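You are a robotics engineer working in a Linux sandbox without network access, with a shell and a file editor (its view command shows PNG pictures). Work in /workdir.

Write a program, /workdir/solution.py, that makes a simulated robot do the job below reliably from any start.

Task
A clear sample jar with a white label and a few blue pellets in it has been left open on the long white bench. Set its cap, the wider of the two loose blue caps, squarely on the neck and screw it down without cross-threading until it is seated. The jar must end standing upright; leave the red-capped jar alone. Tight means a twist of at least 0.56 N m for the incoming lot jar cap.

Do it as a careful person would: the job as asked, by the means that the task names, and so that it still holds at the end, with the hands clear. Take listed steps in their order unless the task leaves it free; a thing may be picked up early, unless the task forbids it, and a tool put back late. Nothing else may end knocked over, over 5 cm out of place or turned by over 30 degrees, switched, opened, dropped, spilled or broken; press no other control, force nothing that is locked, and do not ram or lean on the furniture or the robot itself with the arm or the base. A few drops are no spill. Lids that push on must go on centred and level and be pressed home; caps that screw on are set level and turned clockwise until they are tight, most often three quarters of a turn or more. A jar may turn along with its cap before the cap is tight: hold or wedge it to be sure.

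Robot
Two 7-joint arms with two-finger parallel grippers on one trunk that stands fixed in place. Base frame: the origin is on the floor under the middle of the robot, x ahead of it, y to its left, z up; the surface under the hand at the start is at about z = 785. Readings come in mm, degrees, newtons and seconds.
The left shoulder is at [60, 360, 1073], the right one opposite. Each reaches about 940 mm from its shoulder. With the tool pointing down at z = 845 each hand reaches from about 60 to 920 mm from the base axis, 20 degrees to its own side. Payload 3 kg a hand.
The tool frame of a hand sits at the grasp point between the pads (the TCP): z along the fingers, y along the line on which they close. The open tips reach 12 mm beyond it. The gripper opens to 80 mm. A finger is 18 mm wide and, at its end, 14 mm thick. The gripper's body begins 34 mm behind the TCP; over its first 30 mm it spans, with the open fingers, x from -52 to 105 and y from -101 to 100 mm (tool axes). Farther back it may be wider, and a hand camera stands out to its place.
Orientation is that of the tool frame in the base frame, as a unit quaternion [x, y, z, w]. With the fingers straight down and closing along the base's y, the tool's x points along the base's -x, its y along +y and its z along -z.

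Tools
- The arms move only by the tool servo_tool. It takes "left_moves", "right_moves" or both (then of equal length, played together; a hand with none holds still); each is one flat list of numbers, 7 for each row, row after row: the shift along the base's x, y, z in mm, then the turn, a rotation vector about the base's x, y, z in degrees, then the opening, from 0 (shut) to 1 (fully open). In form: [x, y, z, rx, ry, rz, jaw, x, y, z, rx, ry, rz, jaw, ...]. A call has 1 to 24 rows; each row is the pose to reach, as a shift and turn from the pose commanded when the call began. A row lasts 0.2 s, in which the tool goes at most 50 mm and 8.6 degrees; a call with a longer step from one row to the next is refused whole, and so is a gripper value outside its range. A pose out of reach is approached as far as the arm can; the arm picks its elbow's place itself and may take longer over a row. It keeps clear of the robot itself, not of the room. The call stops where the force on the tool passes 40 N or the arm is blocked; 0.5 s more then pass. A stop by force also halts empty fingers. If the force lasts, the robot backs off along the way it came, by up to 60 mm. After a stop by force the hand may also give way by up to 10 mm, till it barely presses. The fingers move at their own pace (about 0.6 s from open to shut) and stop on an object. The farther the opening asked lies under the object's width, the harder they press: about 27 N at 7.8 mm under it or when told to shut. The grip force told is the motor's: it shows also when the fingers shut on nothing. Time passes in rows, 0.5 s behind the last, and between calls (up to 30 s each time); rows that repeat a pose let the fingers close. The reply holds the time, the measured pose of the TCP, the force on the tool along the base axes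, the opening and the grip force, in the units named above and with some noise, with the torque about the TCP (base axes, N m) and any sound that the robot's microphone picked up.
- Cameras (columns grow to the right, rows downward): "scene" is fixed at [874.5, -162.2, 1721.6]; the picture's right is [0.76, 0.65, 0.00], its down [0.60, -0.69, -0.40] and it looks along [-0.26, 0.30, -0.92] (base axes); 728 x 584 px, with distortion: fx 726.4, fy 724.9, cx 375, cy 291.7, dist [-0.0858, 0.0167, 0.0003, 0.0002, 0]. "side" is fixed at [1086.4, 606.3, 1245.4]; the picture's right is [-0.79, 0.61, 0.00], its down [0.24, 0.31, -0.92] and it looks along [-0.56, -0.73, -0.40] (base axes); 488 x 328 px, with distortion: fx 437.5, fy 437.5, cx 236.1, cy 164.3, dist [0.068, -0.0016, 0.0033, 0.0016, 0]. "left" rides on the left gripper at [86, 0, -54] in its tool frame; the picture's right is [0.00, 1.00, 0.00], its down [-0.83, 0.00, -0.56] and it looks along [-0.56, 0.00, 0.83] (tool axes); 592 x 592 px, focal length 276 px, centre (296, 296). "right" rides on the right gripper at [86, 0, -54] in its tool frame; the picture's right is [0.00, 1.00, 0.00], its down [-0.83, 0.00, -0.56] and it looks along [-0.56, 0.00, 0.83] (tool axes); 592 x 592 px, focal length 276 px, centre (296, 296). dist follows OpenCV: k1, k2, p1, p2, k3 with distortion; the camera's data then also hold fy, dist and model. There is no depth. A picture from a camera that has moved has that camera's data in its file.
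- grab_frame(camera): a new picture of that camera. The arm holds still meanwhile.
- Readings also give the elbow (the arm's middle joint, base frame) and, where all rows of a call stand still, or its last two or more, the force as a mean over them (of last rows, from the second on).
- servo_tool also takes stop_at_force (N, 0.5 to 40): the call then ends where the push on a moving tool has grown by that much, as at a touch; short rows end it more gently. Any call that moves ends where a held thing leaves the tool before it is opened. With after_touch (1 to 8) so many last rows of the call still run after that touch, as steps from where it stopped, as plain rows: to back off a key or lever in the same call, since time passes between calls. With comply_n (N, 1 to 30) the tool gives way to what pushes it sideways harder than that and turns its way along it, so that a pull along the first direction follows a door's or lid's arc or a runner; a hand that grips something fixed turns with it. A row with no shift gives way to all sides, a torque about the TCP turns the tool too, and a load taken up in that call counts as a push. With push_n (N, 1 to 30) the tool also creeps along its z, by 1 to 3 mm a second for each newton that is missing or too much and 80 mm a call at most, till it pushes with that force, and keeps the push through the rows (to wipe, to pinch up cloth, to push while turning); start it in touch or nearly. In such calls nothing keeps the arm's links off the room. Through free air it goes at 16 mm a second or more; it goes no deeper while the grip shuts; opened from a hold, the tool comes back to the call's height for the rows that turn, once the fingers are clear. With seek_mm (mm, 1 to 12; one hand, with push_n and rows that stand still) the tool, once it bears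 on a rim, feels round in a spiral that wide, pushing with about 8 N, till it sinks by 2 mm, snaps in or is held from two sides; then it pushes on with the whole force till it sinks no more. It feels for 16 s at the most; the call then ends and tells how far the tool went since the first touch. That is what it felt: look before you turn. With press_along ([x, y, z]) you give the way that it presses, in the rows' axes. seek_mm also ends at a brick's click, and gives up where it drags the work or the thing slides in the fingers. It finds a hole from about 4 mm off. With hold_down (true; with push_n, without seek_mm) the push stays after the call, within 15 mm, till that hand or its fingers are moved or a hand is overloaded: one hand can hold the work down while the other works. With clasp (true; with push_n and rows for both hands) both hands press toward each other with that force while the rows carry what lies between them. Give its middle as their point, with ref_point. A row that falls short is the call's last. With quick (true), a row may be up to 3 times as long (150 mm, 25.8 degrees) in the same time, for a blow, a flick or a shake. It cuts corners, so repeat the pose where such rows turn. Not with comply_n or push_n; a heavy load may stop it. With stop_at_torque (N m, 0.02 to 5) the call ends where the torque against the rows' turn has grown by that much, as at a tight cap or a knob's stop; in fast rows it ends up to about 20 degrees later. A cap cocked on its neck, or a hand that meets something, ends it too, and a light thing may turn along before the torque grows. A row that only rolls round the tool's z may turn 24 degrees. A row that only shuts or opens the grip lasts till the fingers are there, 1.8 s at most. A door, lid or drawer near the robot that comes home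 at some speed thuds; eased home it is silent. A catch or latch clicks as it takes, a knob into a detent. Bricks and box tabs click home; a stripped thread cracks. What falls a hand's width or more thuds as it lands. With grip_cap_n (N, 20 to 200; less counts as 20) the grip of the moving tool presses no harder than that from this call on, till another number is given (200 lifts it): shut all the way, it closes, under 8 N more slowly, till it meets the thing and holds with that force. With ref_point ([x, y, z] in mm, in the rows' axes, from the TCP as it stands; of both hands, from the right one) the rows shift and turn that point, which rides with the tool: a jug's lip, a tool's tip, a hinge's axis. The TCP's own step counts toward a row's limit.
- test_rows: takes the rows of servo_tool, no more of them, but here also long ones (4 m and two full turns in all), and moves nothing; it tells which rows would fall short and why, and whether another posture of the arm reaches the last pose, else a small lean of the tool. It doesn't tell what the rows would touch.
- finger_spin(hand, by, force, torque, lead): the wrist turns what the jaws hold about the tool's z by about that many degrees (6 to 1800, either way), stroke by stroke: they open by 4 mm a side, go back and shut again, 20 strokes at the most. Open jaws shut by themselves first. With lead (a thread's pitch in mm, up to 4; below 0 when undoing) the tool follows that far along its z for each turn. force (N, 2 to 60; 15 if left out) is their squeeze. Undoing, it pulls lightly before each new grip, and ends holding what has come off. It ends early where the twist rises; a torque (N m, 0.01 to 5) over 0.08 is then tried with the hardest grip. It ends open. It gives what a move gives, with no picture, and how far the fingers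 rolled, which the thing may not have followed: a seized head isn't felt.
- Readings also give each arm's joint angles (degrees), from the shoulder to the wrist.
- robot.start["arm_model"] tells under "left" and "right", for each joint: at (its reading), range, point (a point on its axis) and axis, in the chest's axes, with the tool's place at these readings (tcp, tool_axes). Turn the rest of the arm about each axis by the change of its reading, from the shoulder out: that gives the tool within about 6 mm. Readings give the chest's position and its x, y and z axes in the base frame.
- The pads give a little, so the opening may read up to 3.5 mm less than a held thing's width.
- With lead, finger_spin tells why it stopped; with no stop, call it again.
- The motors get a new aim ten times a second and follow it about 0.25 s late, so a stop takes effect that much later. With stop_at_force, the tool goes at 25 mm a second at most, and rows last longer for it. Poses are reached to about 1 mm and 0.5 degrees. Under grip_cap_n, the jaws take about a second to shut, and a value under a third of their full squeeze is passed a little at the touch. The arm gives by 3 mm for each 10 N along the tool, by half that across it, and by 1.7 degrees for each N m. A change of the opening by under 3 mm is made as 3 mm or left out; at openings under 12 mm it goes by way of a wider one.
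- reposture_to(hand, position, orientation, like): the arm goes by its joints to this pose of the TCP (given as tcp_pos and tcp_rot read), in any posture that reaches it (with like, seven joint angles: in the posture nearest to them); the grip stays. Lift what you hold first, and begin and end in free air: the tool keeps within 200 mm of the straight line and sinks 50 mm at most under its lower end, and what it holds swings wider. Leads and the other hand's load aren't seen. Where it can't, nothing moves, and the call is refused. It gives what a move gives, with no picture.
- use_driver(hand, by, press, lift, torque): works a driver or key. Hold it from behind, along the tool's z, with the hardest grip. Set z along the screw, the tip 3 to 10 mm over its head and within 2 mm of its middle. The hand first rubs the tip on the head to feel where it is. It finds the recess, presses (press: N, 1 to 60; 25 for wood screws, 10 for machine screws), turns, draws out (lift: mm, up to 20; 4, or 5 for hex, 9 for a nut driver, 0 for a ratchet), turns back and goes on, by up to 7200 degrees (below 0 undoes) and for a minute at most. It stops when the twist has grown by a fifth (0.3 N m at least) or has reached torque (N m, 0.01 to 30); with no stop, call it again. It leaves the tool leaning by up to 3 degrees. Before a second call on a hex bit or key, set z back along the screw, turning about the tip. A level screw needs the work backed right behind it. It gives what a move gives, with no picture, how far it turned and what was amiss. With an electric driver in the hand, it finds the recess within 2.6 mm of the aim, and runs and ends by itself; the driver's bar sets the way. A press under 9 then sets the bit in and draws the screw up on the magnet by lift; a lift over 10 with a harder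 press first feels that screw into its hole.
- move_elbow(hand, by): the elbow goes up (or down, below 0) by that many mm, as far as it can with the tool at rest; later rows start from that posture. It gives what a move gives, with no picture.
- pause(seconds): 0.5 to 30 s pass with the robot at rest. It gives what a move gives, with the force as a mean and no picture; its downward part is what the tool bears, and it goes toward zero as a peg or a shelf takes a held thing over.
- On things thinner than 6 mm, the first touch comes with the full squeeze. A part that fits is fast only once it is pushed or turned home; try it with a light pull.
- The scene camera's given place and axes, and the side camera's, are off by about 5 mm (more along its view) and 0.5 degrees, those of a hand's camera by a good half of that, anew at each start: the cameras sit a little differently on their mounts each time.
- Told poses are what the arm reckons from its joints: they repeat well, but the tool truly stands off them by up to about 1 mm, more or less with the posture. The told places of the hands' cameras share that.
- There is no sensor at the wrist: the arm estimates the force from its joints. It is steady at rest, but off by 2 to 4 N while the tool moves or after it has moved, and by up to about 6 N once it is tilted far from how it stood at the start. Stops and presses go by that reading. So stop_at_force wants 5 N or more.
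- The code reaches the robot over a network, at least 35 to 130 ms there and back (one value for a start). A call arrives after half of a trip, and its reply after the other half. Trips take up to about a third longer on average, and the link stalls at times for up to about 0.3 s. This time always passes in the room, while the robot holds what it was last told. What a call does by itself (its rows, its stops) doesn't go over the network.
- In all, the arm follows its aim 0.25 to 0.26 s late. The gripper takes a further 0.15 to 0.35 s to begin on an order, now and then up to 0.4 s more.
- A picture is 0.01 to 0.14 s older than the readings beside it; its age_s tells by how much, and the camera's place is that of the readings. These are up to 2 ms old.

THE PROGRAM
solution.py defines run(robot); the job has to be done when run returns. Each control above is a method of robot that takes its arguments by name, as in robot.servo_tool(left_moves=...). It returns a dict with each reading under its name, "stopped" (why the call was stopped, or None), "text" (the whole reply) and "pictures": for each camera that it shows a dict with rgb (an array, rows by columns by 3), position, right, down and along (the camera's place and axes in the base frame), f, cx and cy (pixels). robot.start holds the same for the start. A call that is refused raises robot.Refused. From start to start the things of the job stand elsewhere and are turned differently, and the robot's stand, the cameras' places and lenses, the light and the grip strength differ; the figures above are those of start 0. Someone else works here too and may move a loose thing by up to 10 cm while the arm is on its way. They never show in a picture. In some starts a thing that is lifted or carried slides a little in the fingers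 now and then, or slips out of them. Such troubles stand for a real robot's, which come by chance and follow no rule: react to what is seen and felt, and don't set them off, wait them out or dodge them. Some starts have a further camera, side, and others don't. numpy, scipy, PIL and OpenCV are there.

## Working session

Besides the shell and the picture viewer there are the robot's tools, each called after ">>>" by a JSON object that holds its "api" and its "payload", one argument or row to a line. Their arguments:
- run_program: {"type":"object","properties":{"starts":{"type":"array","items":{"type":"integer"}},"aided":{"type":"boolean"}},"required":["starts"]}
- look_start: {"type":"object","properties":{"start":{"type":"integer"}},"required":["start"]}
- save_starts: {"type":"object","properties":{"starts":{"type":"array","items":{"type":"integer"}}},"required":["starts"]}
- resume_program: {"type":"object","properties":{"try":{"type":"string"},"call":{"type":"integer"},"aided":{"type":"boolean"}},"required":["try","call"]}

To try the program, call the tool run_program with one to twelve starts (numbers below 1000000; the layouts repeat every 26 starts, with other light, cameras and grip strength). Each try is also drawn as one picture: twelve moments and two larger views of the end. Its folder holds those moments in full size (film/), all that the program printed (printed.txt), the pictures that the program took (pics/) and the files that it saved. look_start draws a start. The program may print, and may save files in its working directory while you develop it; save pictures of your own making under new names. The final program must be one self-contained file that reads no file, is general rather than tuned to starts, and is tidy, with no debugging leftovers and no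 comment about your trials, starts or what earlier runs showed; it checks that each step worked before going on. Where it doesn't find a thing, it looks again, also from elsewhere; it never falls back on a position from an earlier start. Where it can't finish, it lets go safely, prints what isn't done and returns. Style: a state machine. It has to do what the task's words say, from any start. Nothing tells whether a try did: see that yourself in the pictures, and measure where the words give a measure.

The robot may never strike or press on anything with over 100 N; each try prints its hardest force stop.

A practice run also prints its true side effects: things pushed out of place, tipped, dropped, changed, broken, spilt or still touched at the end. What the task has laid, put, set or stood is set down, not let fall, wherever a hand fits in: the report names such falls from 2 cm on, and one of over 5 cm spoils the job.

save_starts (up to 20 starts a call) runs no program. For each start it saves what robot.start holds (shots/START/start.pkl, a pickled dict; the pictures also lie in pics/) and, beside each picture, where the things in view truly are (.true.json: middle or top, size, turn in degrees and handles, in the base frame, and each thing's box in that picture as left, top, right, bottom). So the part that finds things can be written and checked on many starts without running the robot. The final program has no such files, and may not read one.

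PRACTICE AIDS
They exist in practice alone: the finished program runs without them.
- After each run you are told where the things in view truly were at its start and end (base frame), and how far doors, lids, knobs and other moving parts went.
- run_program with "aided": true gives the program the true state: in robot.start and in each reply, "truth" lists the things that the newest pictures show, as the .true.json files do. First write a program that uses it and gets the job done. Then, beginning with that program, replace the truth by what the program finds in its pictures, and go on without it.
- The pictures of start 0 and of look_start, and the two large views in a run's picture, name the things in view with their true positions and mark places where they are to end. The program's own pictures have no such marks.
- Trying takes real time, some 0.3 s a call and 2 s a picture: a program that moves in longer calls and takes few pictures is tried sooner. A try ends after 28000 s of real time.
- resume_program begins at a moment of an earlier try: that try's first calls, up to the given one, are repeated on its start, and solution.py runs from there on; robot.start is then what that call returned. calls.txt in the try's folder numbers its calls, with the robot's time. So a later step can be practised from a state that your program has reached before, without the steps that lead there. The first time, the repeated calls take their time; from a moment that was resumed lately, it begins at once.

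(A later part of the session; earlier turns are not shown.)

View /workdir/dev/m_scene.png

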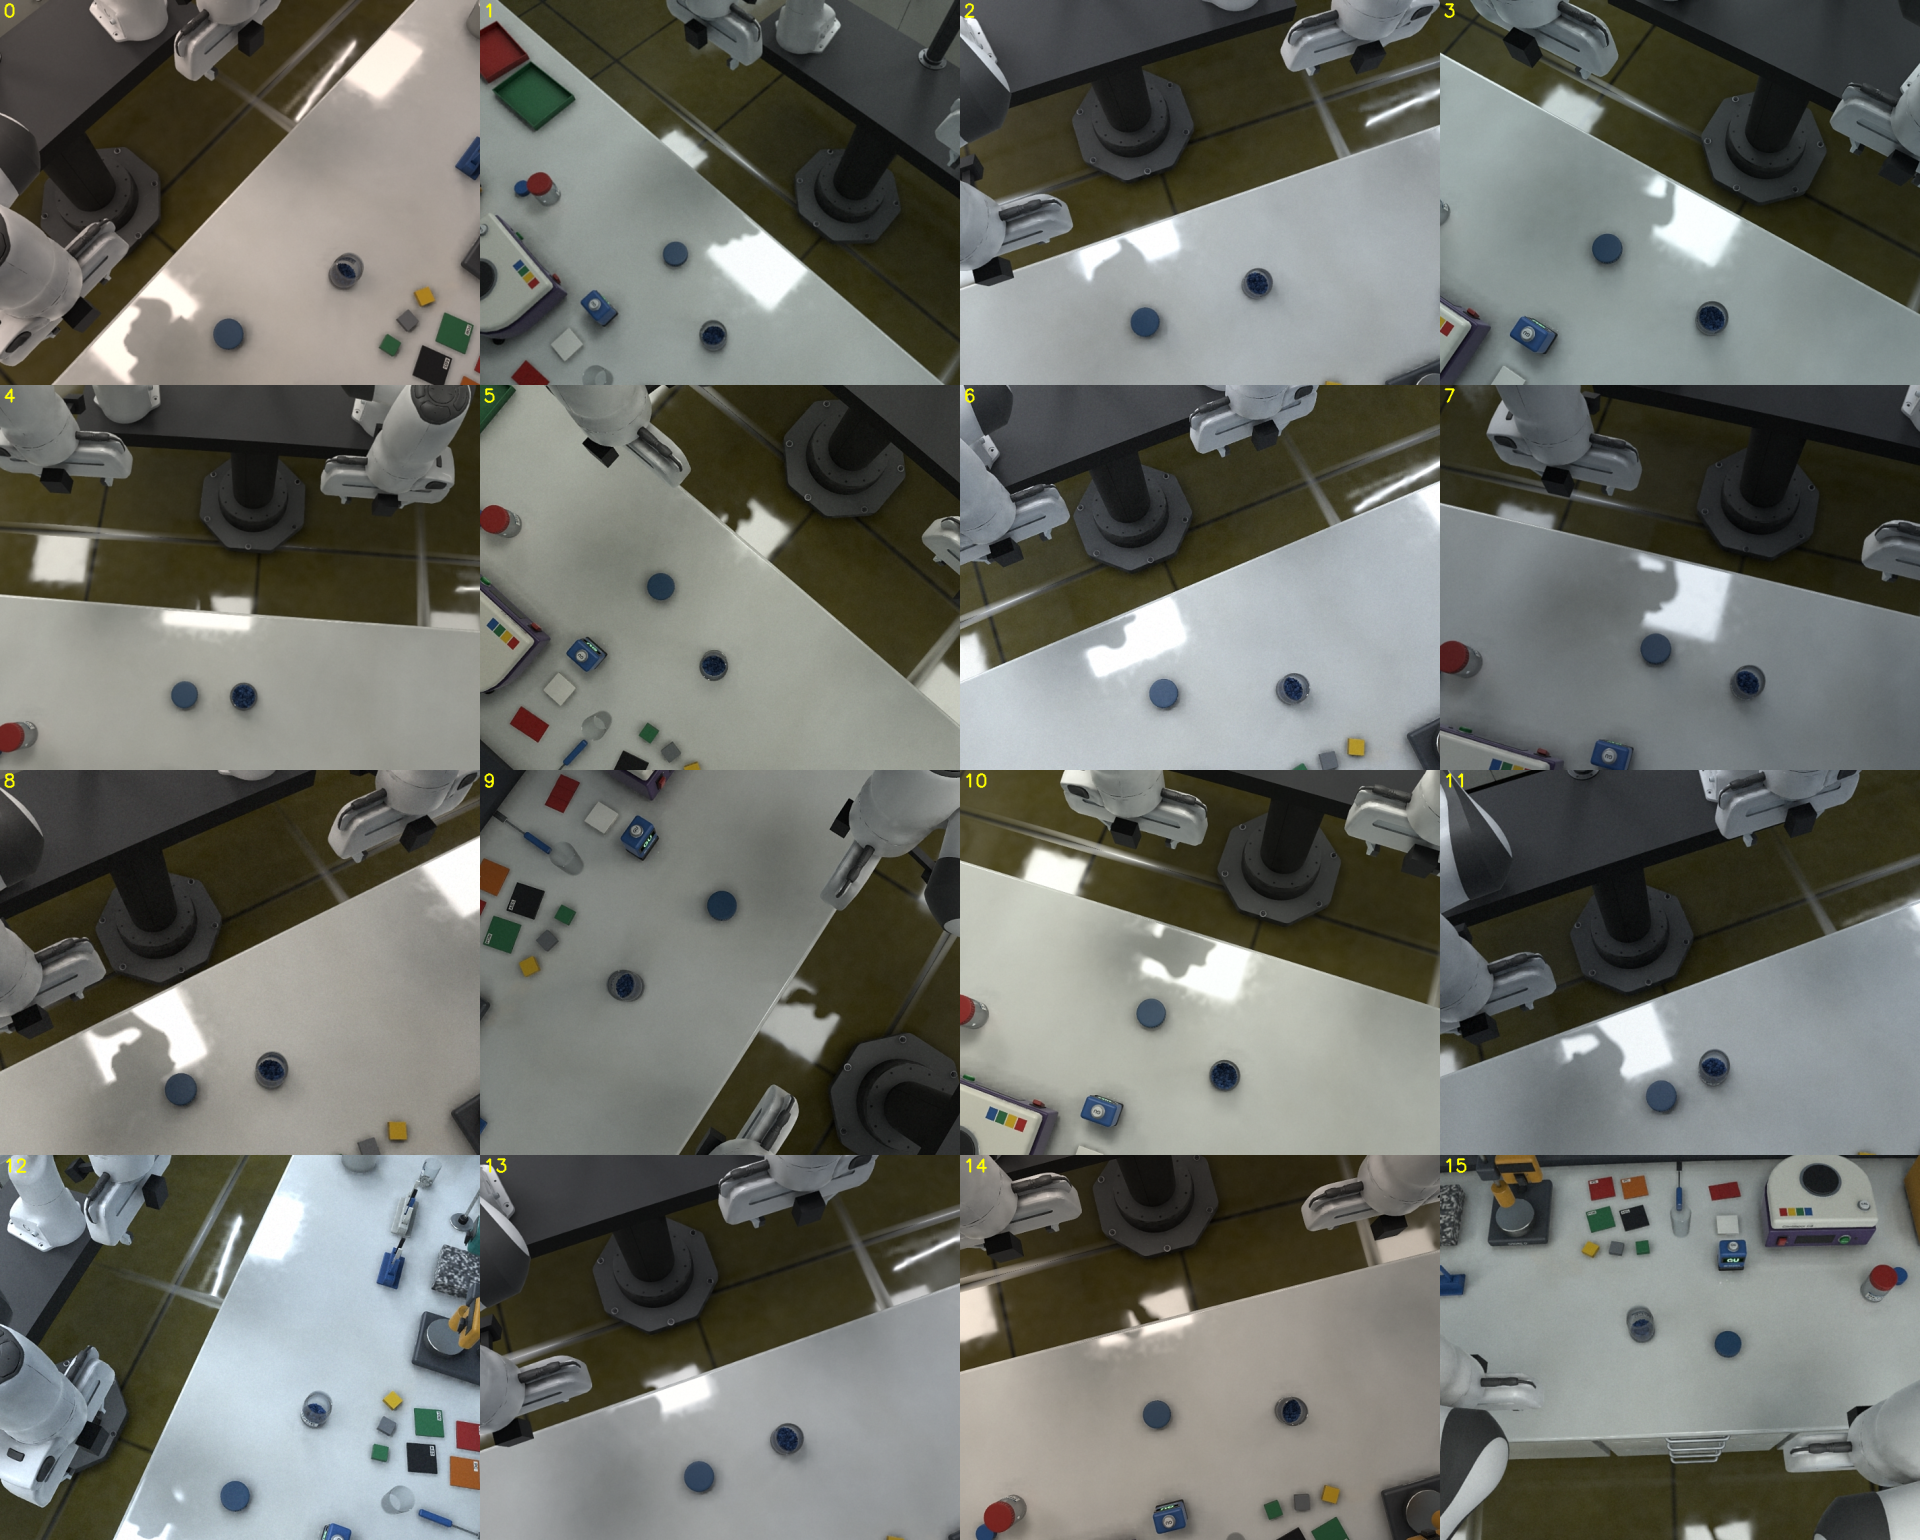

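View /workdir/dev/m_right.png

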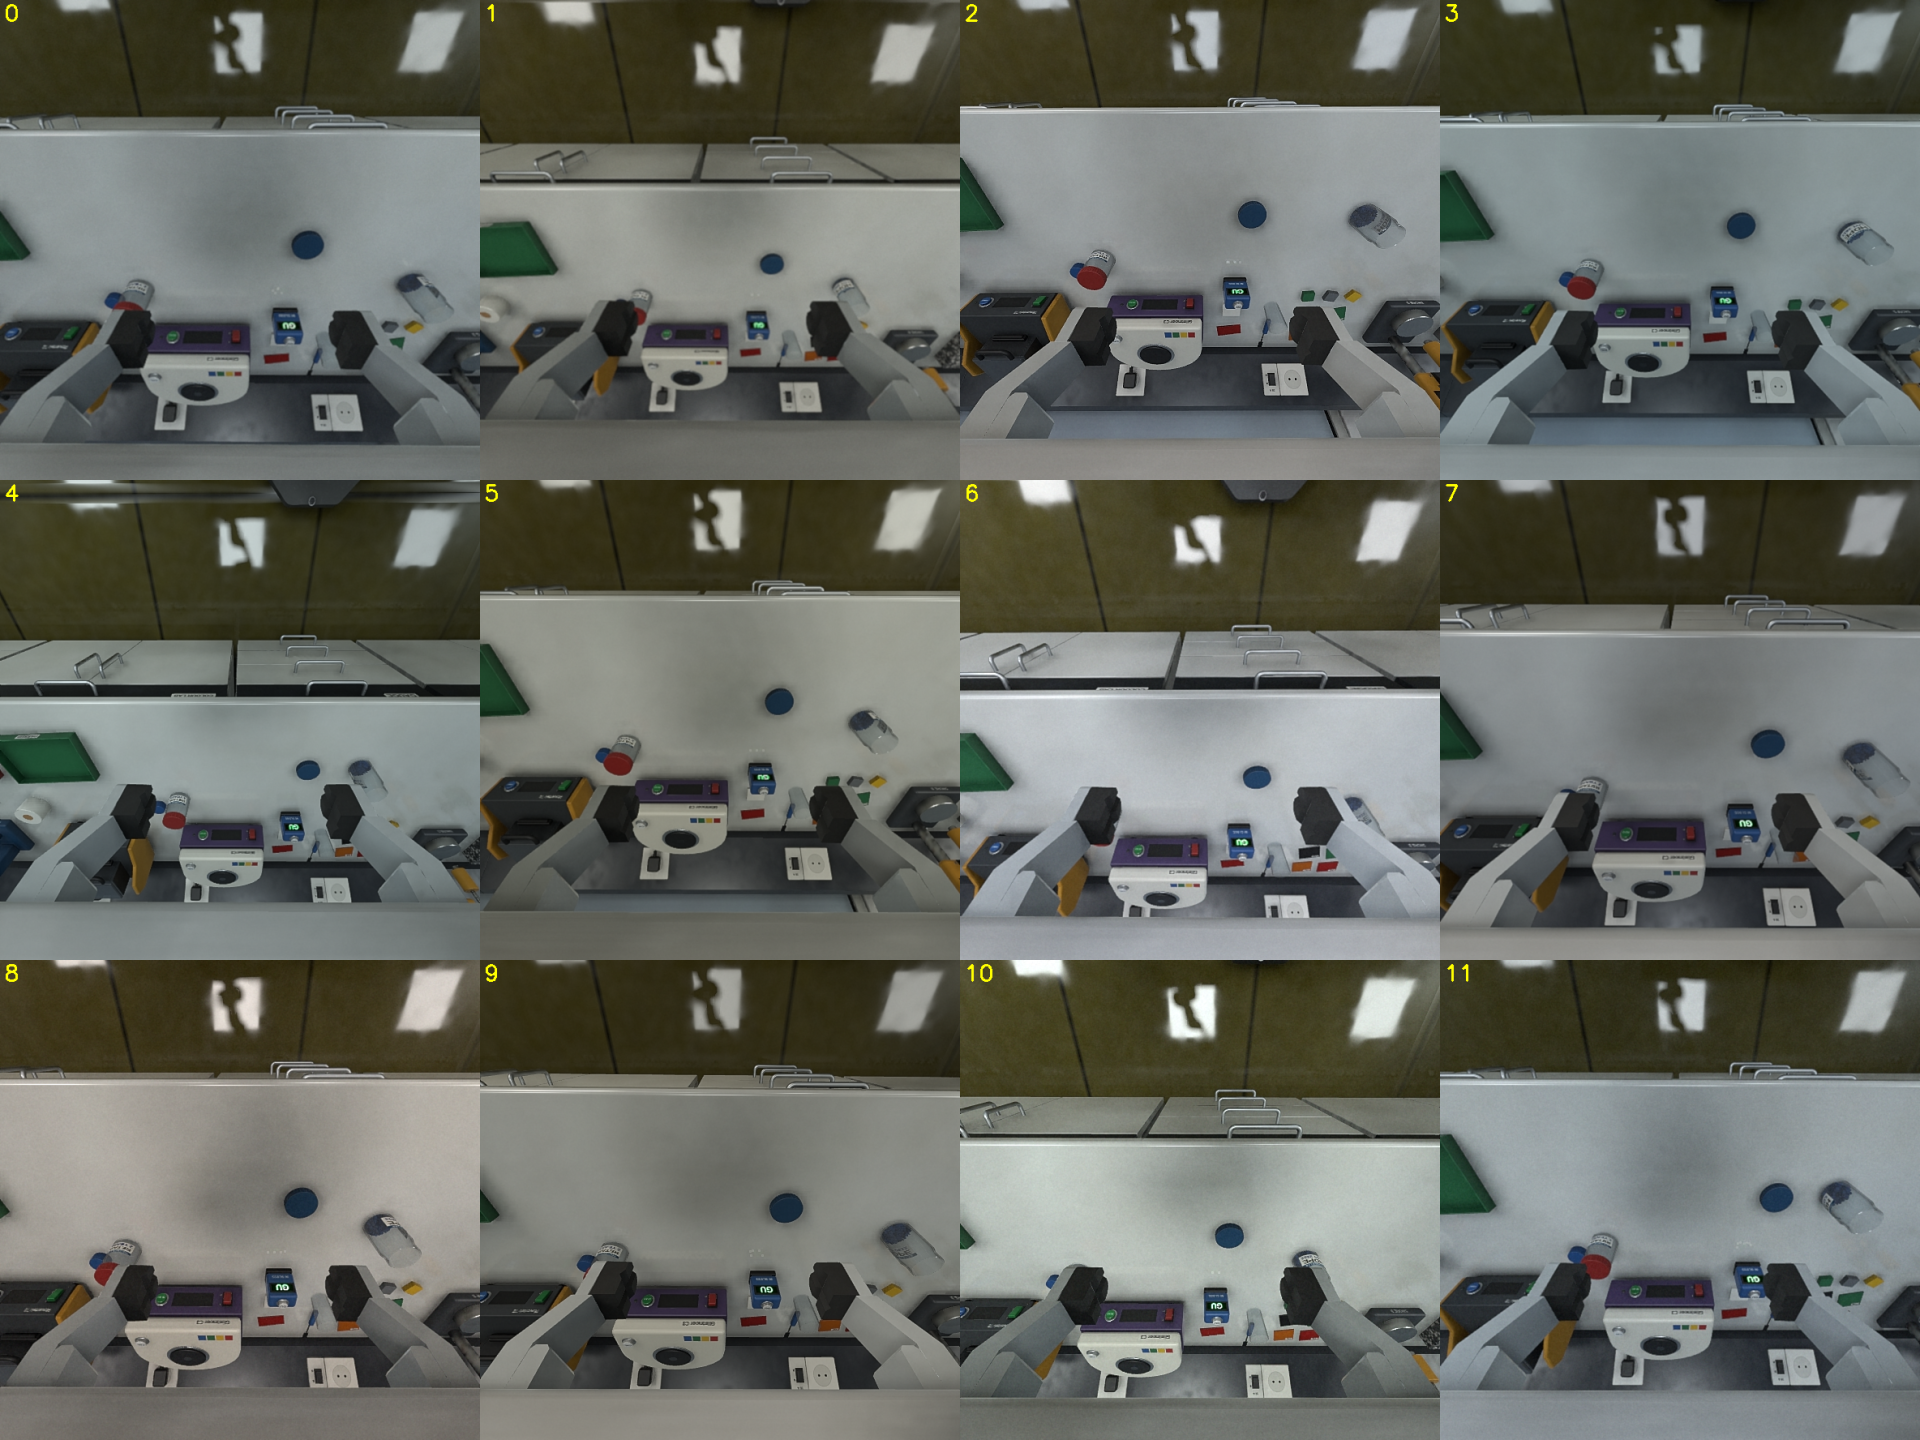

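View /workdir/dev/m_side.png

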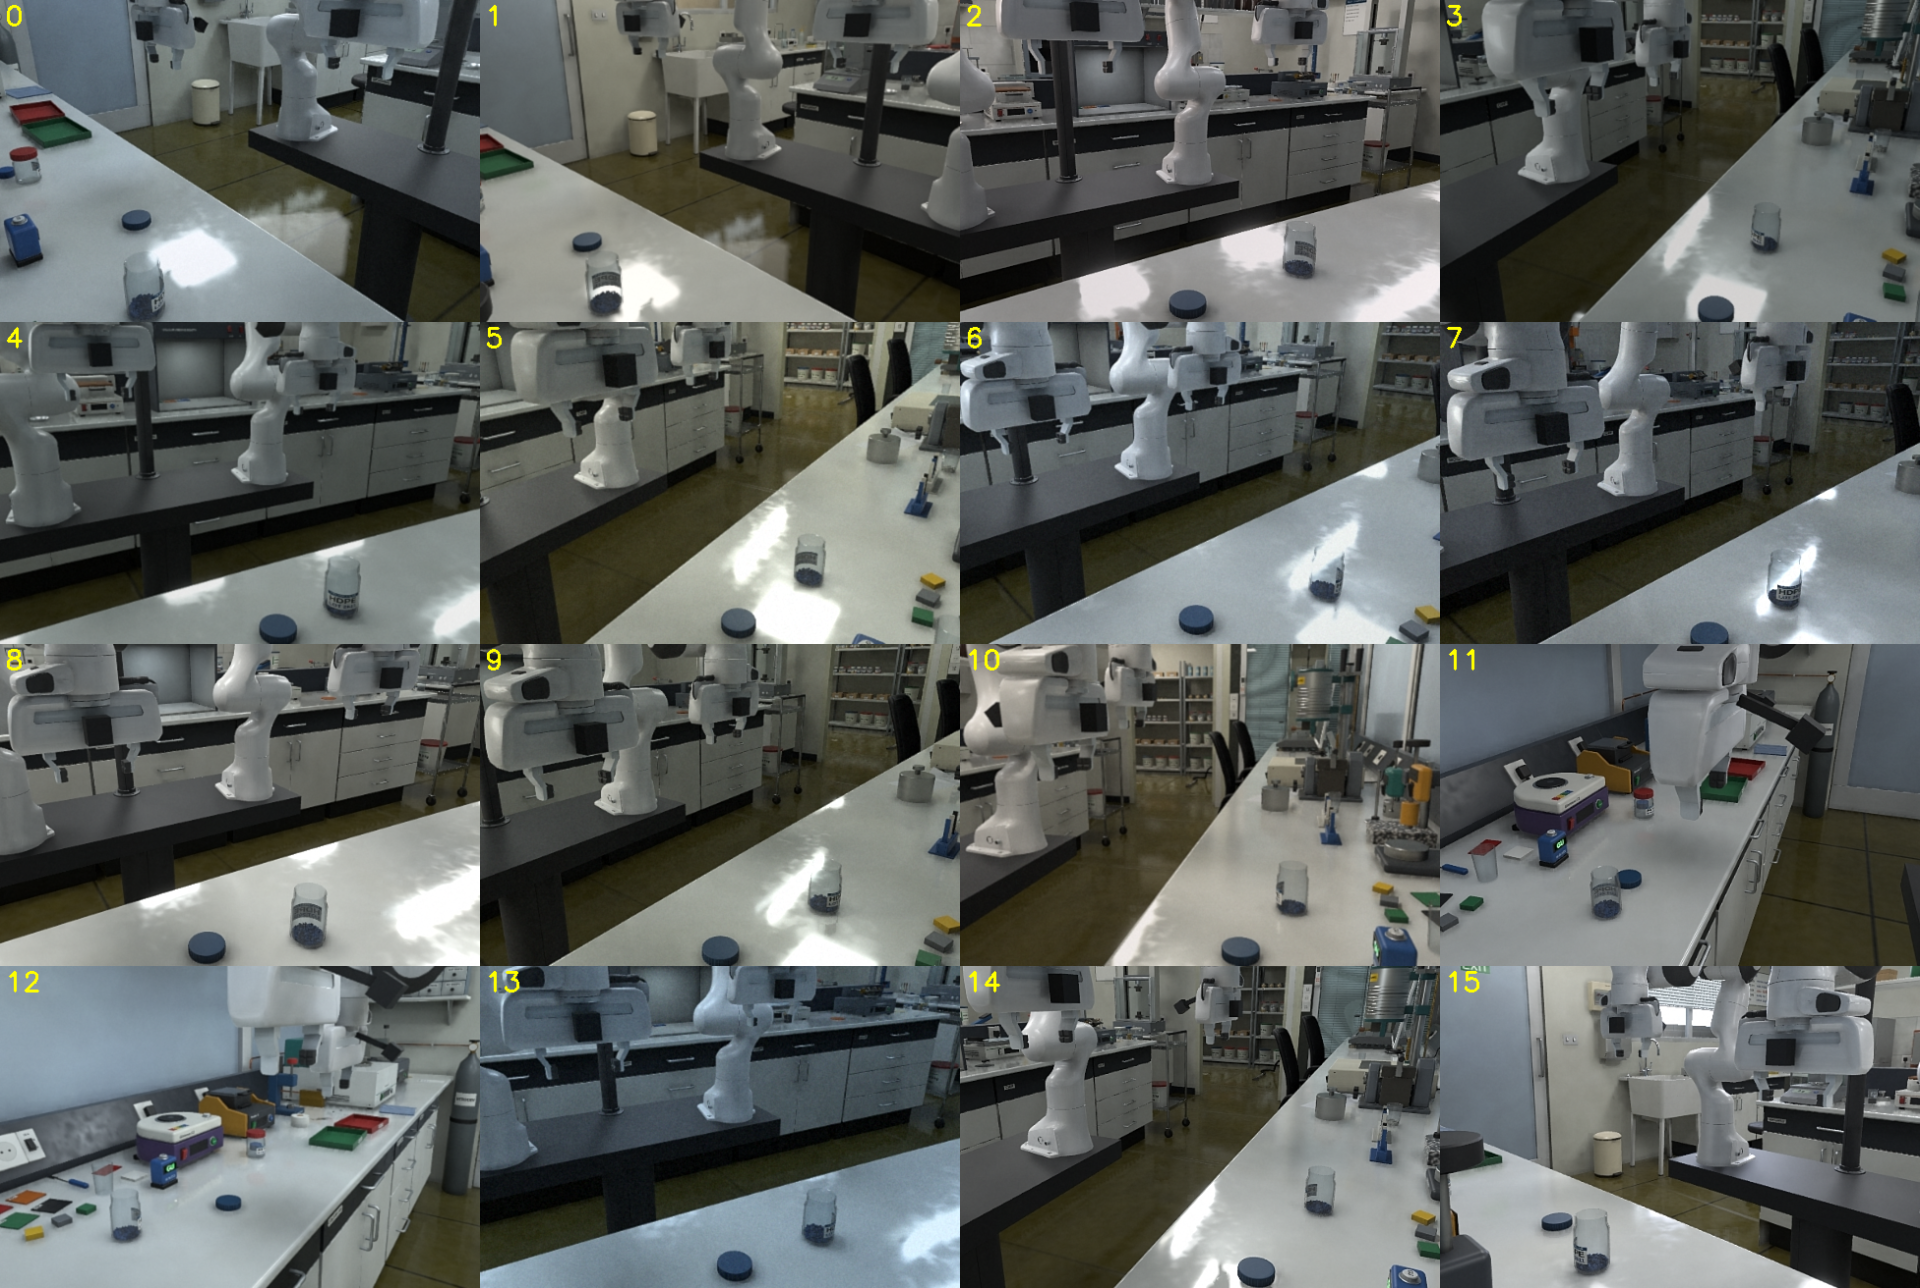

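```bash
cd /workdir; cat > dev/kin.py <<'E'
import numpy as np, pickle
from scipy.spatial.transform import Rotation as Rot
from scipy.optimize import least_squares
class Arm:
    def __init__(s,start,hand):
        m=start['arm_model'][hand]
        s.q0=np.array(m['at']); s.rng=np.array(m['range']); s.P=np.array(m['point']); s.A=np.array(m['axis'])
        s.A/=np.linalg.norm(s.A,axis=1)[:,None]
        s.tcp=np.array(m['tcp']); s.R=np.array(m['tool_axes']).T; s.chest=np.array(start['chest position'])
    def fk(s,q,pts=False):
        R=np.eye(3); t=np.zeros(3); out=[]
        for i in range(7):
            out.append(R@s.P[i]+t+s.chest)
            Ri=Rot.from_rotvec(s.A[i]*np.radians(q[i]-s.q0[i])).as_matrix()
            t=t+R@(s.P[i]-Ri@s.P[i]); R=R@Ri
        if pts: return R@s.tcp+t+s.chest,R@s.R,np.array(out)
        return R@s.tcp+t+s.chest,R@s.R
    def ik(s,p,R,q,w=0.02,m=3):
        def f(x):
            a,b=s.fk(x)
            return np.r_[a-p,Rot.from_matrix(b@R.T).as_rotvec()*300,w*(x-q)]
        r=least_squares(f,np.clip(q,s.rng[:,0]+m+.1,s.rng[:,1]-m-.1),bounds=(s.rng[:,0]+m,s.rng[:,1]-m))
        return r.x,np.linalg.norm(r.fun[:6])
def pose(az,lean,camup=False):
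    # tool z leans from straight down by `lean` toward azimuth az
    R=Rot.from_euler('z',az,degrees=True)*Rot.from_euler('y',-lean,degrees=True)*Rot.from_quat([0,1,0,0])
    if camup: R=R*Rot.from_euler('z',180,degrees=True)
    return R.as_matrix()
E
cat > /tmp/t.py <<'E'
import sys; sys.path.insert(0,'dev')
from kin import *
np.set_printoptions(precision=0,suppress=True,linewidth=200)
s=pickle.load(open('shots/0/start.pkl','rb'))
L=Arm(s,'left'); Rr=Arm(s,'right')
for p in [(920,107,842),(877,130,842),(832,-60,842),(722,7,842),(700,0,842),(660,0,842)]:
  for az in (-30,-45,-60,-75,-90):
    for lean in (80,):
        R=pose(az,lean,True)
        for q0 in ([20,40,0,70,60,30,-150],[20,40,0,70,-60,30,100]):
            q,e=L.ik(np.array(p),R,np.array(q0,float))
            _,_,P=L.fk(q,True)
            print(p,az,lean,q,round(e,1),'elbow',P[3],'wrist',P[4])
E
python3 /tmp/t.py
```

```text
(920, 107, 842) -30 80 [  -5.   96.   48.   45.  -48.  -21. -192.] 24.0 elbow [373. 326. 985.] wrist [700. 198. 810.]
(920, 107, 842) -30 80 [-11.  96.  67.  58. -14. -19. 116.] 32.3 elbow [ 380.  346. 1008.] wrist [686. 141. 872.]
(920, 107, 842) -45 80 [  -8.   95.   42.   40.  -90.  -25. -149.] 65.5 elbow [375. 350. 986.] wrist [725. 278. 824.]
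(920, 107, 842) -45 80 [-13.  96.  75.  49.  37.  10.  57.] 0.0 elbow [ 382.  350. 1019.] wrist [730. 193. 926.]
(920, 107, 842) -60 80 [ -11.   94.   48.   36. -122.  -30. -127.] 111.8 elbow [377. 360. 993.] wrist [742. 311. 858.]
(920, 107, 842) -60 80 [-6. 96. 63. 31. 30. 36. 72.] 0.1 elbow [ 376.  317. 1003.] wrist [748. 238. 905.]
(920, 107, 842) -75 80 [ -30.   96.   72.   77.  -68.    4. -206.] 170.1 elbow [ 369.  449. 1014.] wrist [671. 233. 887.]
(920, 107, 842) -75 80 [-6. 96. 60. 27. 26. 53. 74.] 28.3 elbow [376. 322. 999.] wrist [755. 275. 909.]
(920, 107, 842) -90 80 [ -33.   96.   75.   82.  -70.   12. -206.] 229.9 elbow [ 364.  465. 1019.] wrist [663. 235. 911.]
(920, 107, 842) -90 80 [-8. 96. 63. 27. 18. 65. 75.] 64.8 elbow [ 378.  333. 1002.] wrist [760. 300. 917.]
(877, 130, 842) -30 80 [ -11.   91.   44.   59.  -46.  -30. -193.] 0.0 elbow [ 380.  365. 1006.] wrist [678. 222. 794.]
(877, 130, 842) -30 80 [-22.  96.  68.  75. -19. -26. 116.] 18.5 elbow [ 377.  403. 1009.] wrist [650. 164. 858.]
(877, 130, 842) -45 80 [ -11.   96.   43.   36. -105.  -30. -137.] 31.8 elbow [373. 362. 980.] wrist [732. 318. 826.]
(877, 130, 842) -45 80 [-27.  96.  80.  70.  50.   2.  38.] 0.1 elbow [ 376.  429. 1026.] wrist [703. 228. 947.]
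(877, 130, 842) -60 80 [ -18.   96.   58.   41. -140.  -30. -121.] 81.7 elbow [376. 387. 997.] wrist [742. 336. 862.]
(877, 130, 842) -60 80 [-28.  96.  75.  68.  17.  20.  69.] 0.0 elbow [ 373.  436. 1018.] wrist [707. 261. 909.]
(877, 130, 842) -75 80 [ -23.   96.   67.   48. -161.  -30. -112.] 137.0 elbow [ 376.  410. 1008.] wrist [742. 334. 888.]
(877, 130, 842) -75 80 [-20.  96.  70.  48.  12.  47.  74.] 0.0 elbow [ 379.  396. 1012.] wrist [744. 301. 902.]
(877, 130, 842) -90 80 [ -40.   96.   74.   90.  -73.   10. -206.] 215.6 elbow [ 351.  497. 1017.] wrist [639. 257. 901.]
(877, 130, 842) -90 80 [-10.  96.  60.  27.  19.  71.  73.] 28.1 elbow [378. 345. 999.] wrist [760. 326. 910.]
(832, -60, 842) -30 80 [  32.   95.  -20.   35.    1.  -29. -161.] 0.0 elbow [335. 218. 968.] wrist [657.  74. 796.]
(832, -60, 842) -30 80 [  8.  96.  64.  53.  -5. -30. 116.] 18.9 elbow [ 358.  245. 1004.] wrist [608. -21. 860.]
(832, -60, 842) -45 80 [   5.   96.   46.   45.  -62.  -23. -178.] 17.4 elbow [362. 275. 983.] wrist [662.  97. 802.]
(832, -60, 842) -45 80 [ -4.  96.  68.  66. -18. -19. 116.] 29.4 elbow [ 376.  308. 1010.] wrist [617.  31. 869.]
(832, -60, 842) -60 80 [   5.   94.   37.   36.  -96.  -30. -138.] 60.6 elbow [366. 285. 986.] wrist [705. 160. 833.]
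(832, -60, 842) -60 80 [-7. 96. 77. 59. 34.  9. 56.] 0.1 elbow [ 380.  319. 1021.] wrist [671.  73. 926.]
(832, -60, 842) -75 80 [  -2.   96.   57.   37. -138.  -30. -120.] 109.0 elbow [372. 303. 995.] wrist [721. 176. 867.]
(832, -60, 842) -75 80 [-4. 96. 71. 48. 19. 32. 72.] 0.0 elbow [ 376.  306. 1013.] wrist [700. 111. 905.]
(832, -60, 842) -90 80 [ -21.   96.   72.   81.  -70.    5. -206.] 174.2 elbow [ 379.  398. 1014.] wrist [622. 116. 887.]
(832, -60, 842) -90 80 [ 5. 96. 59. 27. 25. 57. 74.] 19.9 elbow [362. 261. 998.] wrist [725. 142. 907.]
(722, 7, 842) -30 80 [ -14.   87.   51.   83.  -41.  -30. -206.] 98.5 elbow [ 384.  377. 1037.] wrist [592. 133. 810.]
(722, 7, 842) -30 80 [-24.  96.  69.  95. -17. -30. 110.] 81.2 elbow [ 376.  415. 1010.] wrist [554.  96. 866.]
(722, 7, 842) -45 80 [ -21.   90.   54.   89.  -54.  -30. -206.] 37.2 elbow [ 379.  410. 1025.] wrist [573. 153. 800.]
(722, 7, 842) -45 80 [-27.  96.  66. 100. -28. -30. 116.] 17.2 elbow [ 371.  434. 1007.] wrist [529. 112. 847.]
(722, 7, 842) -60 80 [ -19.   89.   49.   78.  -90.  -30. -171.] 0.1 elbow [ 380.  405. 1025.] wrist [624. 203. 792.]
(722, 7, 842) -60 80 [ -3.  52.  29.  96. 120.  41.  16.] 0.0 elbow [ 356.  334. 1208.] wrist [607. 159. 961.]
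(722, 7, 842) -75 80 [ -20.   96.   65.   61. -153.  -30. -120.] 38.7 elbow [ 377.  397. 1005.] wrist [698. 230. 852.]
(722, 7, 842) -75 80 [-35.  96.  75.  98.  13.  11.  67.] 0.0 elbow [ 360.  476. 1018.] wrist [593. 177. 912.]
(722, 7, 842) -90 80 [ -23.   95.   67.   67. -161.  -30. -117.] 99.9 elbow [ 377.  410. 1014.] wrist [690. 222. 868.]
(722, 7, 842) -90 80 [-33.  96.  74.  88.   1.  34.  75.] 0.0 elbow [ 364.  464. 1017.] wrist [637. 207. 900.]
(700, 0, 842) -30 80 [  84.   96.  -69.   98.   16.  -30. -109.] 98.5 elbow [ 170.   59. 1011.] wrist [536.  85. 870.]
(700, 0, 842) -30 80 [-26.  96.  69.  99. -16. -30. 109.] 92.8 elbow [ 374.  425. 1011.] wrist [539.  98. 869.]
(700, 0, 842) -45 80 [ -22.   90.   54.   92.  -56.  -30. -206.] 49.1 elbow [ 378.  417. 1026.] wrist [561. 153. 799.]
(700, 0, 842) -45 80 [-28.  96.  66. 104. -26. -30. 113.] 27.8 elbow [ 369.  441. 1007.] wrist [514. 111. 853.]
(700, 0, 842) -60 80 [ -22.   88.   50.   89.  -77.  -30. -187.] 0.0 elbow [ 379.  419. 1033.] wrist [581. 184. 792.]
(700, 0, 842) -60 80 [-33.  96.  67. 106. -34. -19. 116.] 17.0 elbow [ 362.  465. 1007.] wrist [520. 139. 856.]
(700, 0, 842) -75 80 [ -21.   96.   64.   64. -151.  -30. -123.] 26.8 elbow [ 376.  402. 1004.] wrist [688. 223. 844.]
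(700, 0, 842) -75 80 [-37.  96.  75. 103.  15.   8.  64.] 0.0 elbow [ 358.  482. 1018.] wrist [573. 170. 916.]
(700, 0, 842) -90 80 [ -23.   95.   66.   69. -161.  -30. -118.] 88.0 elbow [ 377.  413. 1013.] wrist [681. 215. 864.]
(700, 0, 842) -90 80 [-35.  96.  73.  93.   1.  30.  75.] 0.0 elbow [ 360.  475. 1016.] wrist [615. 200. 900.]
(660, 0, 842) -30 80 [  93.   96.  -69.  108.   17.  -30. -107.] 103.0 elbow [ 119.   45. 1010.] wrist [485.  81. 873.]
(660, 0, 842) -30 80 [-31.  96.  69. 108. -16. -30. 106.] 111.4 elbow [ 366.  454. 1010.] wrist [510. 115. 874.]
(660, 0, 842) -45 80 [ -26.   89.   54.   99.  -59.  -30. -206.] 68.9 elbow [ 373.  440. 1028.] wrist [536. 165. 799.]
(660, 0, 842) -45 80 [-33.  96.  67. 112. -24. -30. 109.] 44.9 elbow [ 362.  465. 1007.] wrist [486. 122. 862.]
(660, 0, 842) -60 80 [ -28.   88.   53.  103.  -64.  -30. -206.] 4.5 elbow [ 372.  448. 1035.] wrist [522. 171. 800.]
(660, 0, 842) -60 80 [-35.  96.  65. 113. -36. -24. 116.] 8.0 elbow [ 357.  478. 1005.] wrist [483. 141. 847.]
(660, 0, 842) -75 80 [ -24.   96.   63.   71. -148.  -30. -129.] 7.1 elbow [ 373.  421. 1002.] wrist [664. 224. 828.]
(660, 0, 842) -75 80 [-40.  96.  75. 111.  22.   3.  57.] 0.1 elbow [ 349.  501. 1019.] wrist [539. 170. 926.]
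(660, 0, 842) -90 80 [ -26.   95.   66.   75. -161.  -30. -119.] 68.1 elbow [ 374.  428. 1013.] wrist [663. 214. 857.]
(660, 0, 842) -90 80 [-40.  96.  73. 103.  -1.  24.  75.] 0.0 elbow [ 349.  500. 1015.] wrist [575. 200. 900.]
```

```bash
cd /workdir; cat > dev/lib.py <<'E'
import numpy as np, cv2, pickle
from scipy.spatial.transform import Rotation as Rot
np.set_printoptions(precision=2,suppress=True,linewidth=200)
def pose(az,lean,camup=False):
    R=Rot.from_euler('z',az,degrees=True)*Rot.from_euler('y',-lean,degrees=True)*Rot.from_quat([0,1,0,0])
    if camup: R=R*Rot.from_euler('z',180,degrees=True)
    return R
class B:
    def __init__(s,robot):
        s.r=robot; s.last=dict(robot.start); s.jaw={h:min(1,s.last[h+'_finger_gap']/80) for h in('left','right')}; s.n=0
        s.truth={t['name']:t for t in robot.start.get('truth',[])}
    def up(s,r,tag=''):
        s.last.update(r)
        for t in r.get('truth',[]) or []: s.truth[t['name']]=t
        return r
    def p(s,h): return np.array(s.last[h+'_tcp_pos'],float)
    def R(s,h): return Rot.from_quat(s.last[h+'_tcp_rot'])
    def show(s,h,tag=''):
        l=s.last
        print(tag,'t',l['t'],h,s.p(h),'rot',(s.R(h)*Rot.from_quat([0,1,0,0]).inv()).as_rotvec(degrees=True),'F',l[h+'_wrist_force'],'T',l[h+'_ft_torque'],'gap',l[h+'_finger_gap'],l[h+'_finger_force'],'stop',l['stopped'],'q',l[h+'_joint angles'])
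        extra=[x for x in l['text'].split('\n') if not x.startswith(('left_','right_','t:','chest'))]
        if extra: print('    >>',extra)
    def rows(s,h,p=None,R=None,jaw=None,step=40,astep=8,hold=0):
        d=np.zeros(3) if p is None else np.array(p,float)-s.p(h)
        w=np.zeros(3) if R is None else (R*s.R(h).inv()).as_rotvec(degrees=True)
        if jaw is not None: s.jaw[h]=jaw
        n=max(1,int(np.ceil(max(np.linalg.norm(d)/step,np.linalg.norm(w)/astep))))
        return [np.r_[d*k/n,w*k/n,s.jaw[h]] for k in list(range(1,n+1))+[n]*hold]
    def servo(s,h,rows,**kw):
        return s.up(s.r.servo_tool(**{h+'_moves':[float(x) for r in rows for x in r]},**kw))
    def go(s,h,p=None,R=None,jaw=None,step=40,astep=8,hold=0,**kw):
        for _ in range(6):
            rows=s.rows(h,p,R,jaw,step,astep,hold)
            r=s.servo(h,rows[:24],**kw)
            if len(rows)<=24 or r['stopped']: break
        return r
    def grab(s,c,name=None):
        r=s.up(s.r.grab_frame(camera=c)); p=r['pictures'][c]
        if name: pickle.dump(dict(pic=p,last={k:v for k,v in s.last.items() if k not in('pictures','arm_model')},truth=dict(s.truth)),open(name+'.pkl','wb'))
        return p
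    def T(s,n):
        t=s.truth.get(n); return None if t is None else (t['centre'],t.get('yaw'),t.get('tilt'))
JAR='incoming lot jar'; CAP='incoming lot jar cap'
E
cat > dev/e1.py <<'E'
def run(robot):
    b=B(robot)
    print(robot.start.keys()); print(robot.start['truth'])
    jar=np.array(b.truth[JAR]['centre']); cap=np.array(b.truth[CAP]['centre'])
    D=pose(0,0)
    r=b.go('right',[cap[0],cap[1],920],D); print(r['text']); print(r.keys(), list(r.get('pictures',{})))
    b.grab('right','a0')
    b.go('right',[jar[0],jar[1],920],D); b.show('right'); b.grab('right','a1')
    b.go('right',[cap[0],cap[1],920],D)
    b.go('right',[cap[0],cap[1],830],D); b.grab('right','a2')
    b.go('right',[cap[0],cap[1],800],D,step=10); b.show('right')
    b.go('right',jaw=0,hold=2); b.show('right','closed')
    b.go('right',[cap[0],cap[1],900],D); b.show('right','lift'); b.grab('right','a3'); print(b.T(CAP))
    b.go('right',[jar[0],jar[1],895],D); b.show('right','over'); b.grab('right','a4'); print(b.T(CAP),b.T(JAR))
    b.go('right',[jar[0],jar[1],868],D,step=2,stop_at_force=6); b.show('right','down'); b.grab('right','a5'); print(b.T(CAP),b.T(JAR))
    b.grab('side')
    for k in range(4):
        r=b.servo('right',[[0,0,0,0,0,-8*(i+1),0] for i in range(3)],push_n=10); b.show('right','turn'); b.grab('scene'); print(b.T(CAP),b.T(JAR))
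    b.grab('side')
E
cat dev/lib.py dev/e1.py > solution.py
```

```text
(no output)
```

>>> {"api": "run_program", "payload": {
  "starts": [11],
  "aided": true
}}

```text
start 11: the program ran to its end; ended at 21 s after 25 calls; force stops 2, the hardest at 42 N; side effects: lot jar is still touched; picture: runs/003_start11/film.png
truly, at the start (base frame, mm): incoming lot jar middle [722.0, 7.0, 827.0], turned 35.0 degrees; incoming lot jar cap middle [730.0, -100.0, 792.0], turned -90.0 degrees; retain jar cap middle [845.0, -435.0, 856.0], turned -90.0 degrees; retain jar middle [845.0, -435.0, 822.0], turned -90.0 degrees; gloss meter button middle [930.0, -120.0, 859.0], slid to -0.0 (shut 0.0, open 4.0); colour meter power switch middle [955.0, -233.0, 829.0], turned to -0.0 degrees (shut 0.0, open 24.0)
truly, at the end (base frame, mm): incoming lot jar middle [723.0, 9.0, 828.0], turned -24.0 degrees; incoming lot jar cap middle [730.0, -100.0, 792.0], turned -90.0 degrees; gauge top drawer middle [757.0, -30.0, 666.0], slid to 0.0 (shut 0.0, open 410.0); gloss meter button middle [930.0, -120.0, 859.0], slid to -0.0 (shut 0.0, open 4.0); gloss meter middle [930.0, -120.0, 820.0], turned -90.0 degrees; test block middle [975.0, 80.0, 791.0], turned 96.0 degrees; test block middle [975.0, 140.0, 791.0], turned 78.0 degrees; sample cup middle [1020.0, -10.0, 821.0], turned -90.0 degrees; test block middle [975.0, 200.0, 791.0], turned 60.0 degrees; colour meter power switch middle [955.0, -233.0, 829.0], turned to -0.0 degrees (shut 0.0, open 24.0); gauge third drawer middle [755.0, -30.0, 522.0], slid to 0.0 (shut 0.0, open 410.0); white reference tile middle [1030.0, -120.0, 789.0], turned -90.0 degrees; test plaque middle [1060.0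, 100.0, 787.0], turned -75.0 degrees; test plaque middle [1060.0, 180.0, 787.0], turned -75.0 degrees; lab spatula middle [1150.0, -10.0, 791.0], turned -2.0 degrees; stepped colour chip middle [1130.0, -120.0, 787.0], turned -82.0 degrees
truly, parts that move: gloss meter button slides from 0 (shut) to 4 (open) mm: -0 at the start, -0 to -0 on the way, -0 at the end; colour meter power switch turns from 0 (shut) to 24 (open) degrees: -0 at the start, -0 to -0 on the way, -0 at the end; gauge top drawer slides from 0 (shut) to 410 (open) mm: 0 at the start, 0 to 0 on the way, 0 at the end; colour meter start button slides from 0 (shut) to 4 (open) mm: -0 at the start, -0 to -0 on the way, -0 at the end; gauge third drawer slides from 0 (shut) to 410 (open) mm: 0 at the start, 0 to 0 on the way, 0 at the end; colour meter calibrate button slides from 0 (shut) to 4 (open) mm: -0 at the start, -0 to -0 on the way, -0 at the end; hardness tester power switch turns from 0 (shut) to 24 (open) degrees: -0 at the start, -0 to -0 on the way, -0 at the end
 -250.0]", 'stops so far: 2, the hardest at 42 N']
lift t 10.5 right [730.8 -99.9 899. ] rot [-0.46 -0.11  0.  ] F [1.0, -2.5, 0.2] T [0.27, 0.12, -0.04] gap 0.0 25.6 stop None q [16.5, 41.0, 6.1, 83.9, -5.5, 55.5, 24.3]
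    >> ["right joints allow a turn about the tool's z of: [110.0, -250.0]", 'stops so far: 2, the hardest at 42 N']
([730.0, -100.0, 792.0], -90.0, 0)
over t 11.8 right [721.9   6.8 895.6] rot [-0.11 -0.11 -0.11] F [0.4, -2.4, 0.9] T [0.18, -0.06, 0.09] gap 0.0 25.0 stop None q [24.4, 49.4, 6.9, 69.9, -6.1, 61.0, 31.9]
    >> ["right joints allow a turn about the tool's z of: [100.0, -260.0]", 'stops so far: 2, the hardest at 42 N']
([730.0, -100.0, 792.0], -90.0, 0) ([724.0, 10.0, 827.0], 36.0, 0)
down t 15.2 right [721.6   7.6 868.1] rot [ 0.11 -0.11  0.  ] F [0.2, -1.1, 1.6] T [0.13, -0.04, 0.09] gap 0.0 25.1 stop None q [24.5, 51.5, 6.7, 70.3, -6.2, 58.4, 31.9]
    >> ["right joints allow a turn about the tool's z of: [100.0, -260.0]", 'stops so far: 2, the hardest at 42 N']
([730.0, -100.0, 792.0], -90.0, 0) ([724.0, 10.0, 827.0], 36.0, 0)
turn t 16.6 right [722.2   6.9 860.5] rot [  0.23   0.23 -24.13] F [-1.0, -2.3, 1.2] T [0.19, -0.11, 0.11] gap 0.0 24.9 stop None q [27.1, 52.2, 2.7, 70.0, -2.0, 58.0, 54.0]
    >> ["right joints allow a turn about the tool's z of: [70.0, -280.0]", 'stops so far: 2, the hardest at 42 N']
([730.0, -100.0, 792.0], -90.0, 0) ([724.0, 10.0, 828.0], 36.0, 0)
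turn t 17.8 right [722.7   7.9 856. ] rot [  0.24   0.12 -48.05] F [-1.6, -3.2, 7.4] T [0.43, -0.23, -0.03] gap 0.0 24.7 stop None q [30.1, 52.7, -1.6, 69.7, 1.8, 57.4, 76.3]
    >> ["right joints allow a turn about the tool's z of: [50.0, -300.0]", 'stops so far: 2, the hardest at 42 N']
([730.0, -100.0, 792.0], -90.0, 0) ([723.0, 8.0, 828.0], 23.0, 0)
turn t 19.1 right [722.7   8.4 855.8] rot [  0.49  -0.12 -72.18] F [-0.5, -1.1, 8.8] T [0.19, -0.26, 0.08] gap 0.0 25.2 stop None q [33.1, 52.7, -5.9, 70.1, 5.7, 57.0, 98.5]
    >> ["right joints allow a turn about the tool's z of: [30.0, -330.0]", 'stops so far: 2, the hardest at 42 N']
([730.0, -100.0, 792.0], -90.0, 0) ([723.0, 9.0, 827.0], 0.0, 0)
turn t 20.3 right [723.1   8.7 855.9] rot [  0.9   -0.13 -96.07] F [2.1, -0.7, 9.1] T [0.22, 0.06, 0.03] gap 0.0 24.2 stop None q [36.6, 53.0, -11.1, 70.4, 10.7, 56.8, 120.1]
    >> ["right joints allow a turn about the tool's z of: [0.0, -350.0]", 'stops so far: 2, the hardest at 42 N']
([730.0, -100.0, 792.0], -90.0, 0) ([723.0, 9.0, 828.0], -24.0, 0)
```

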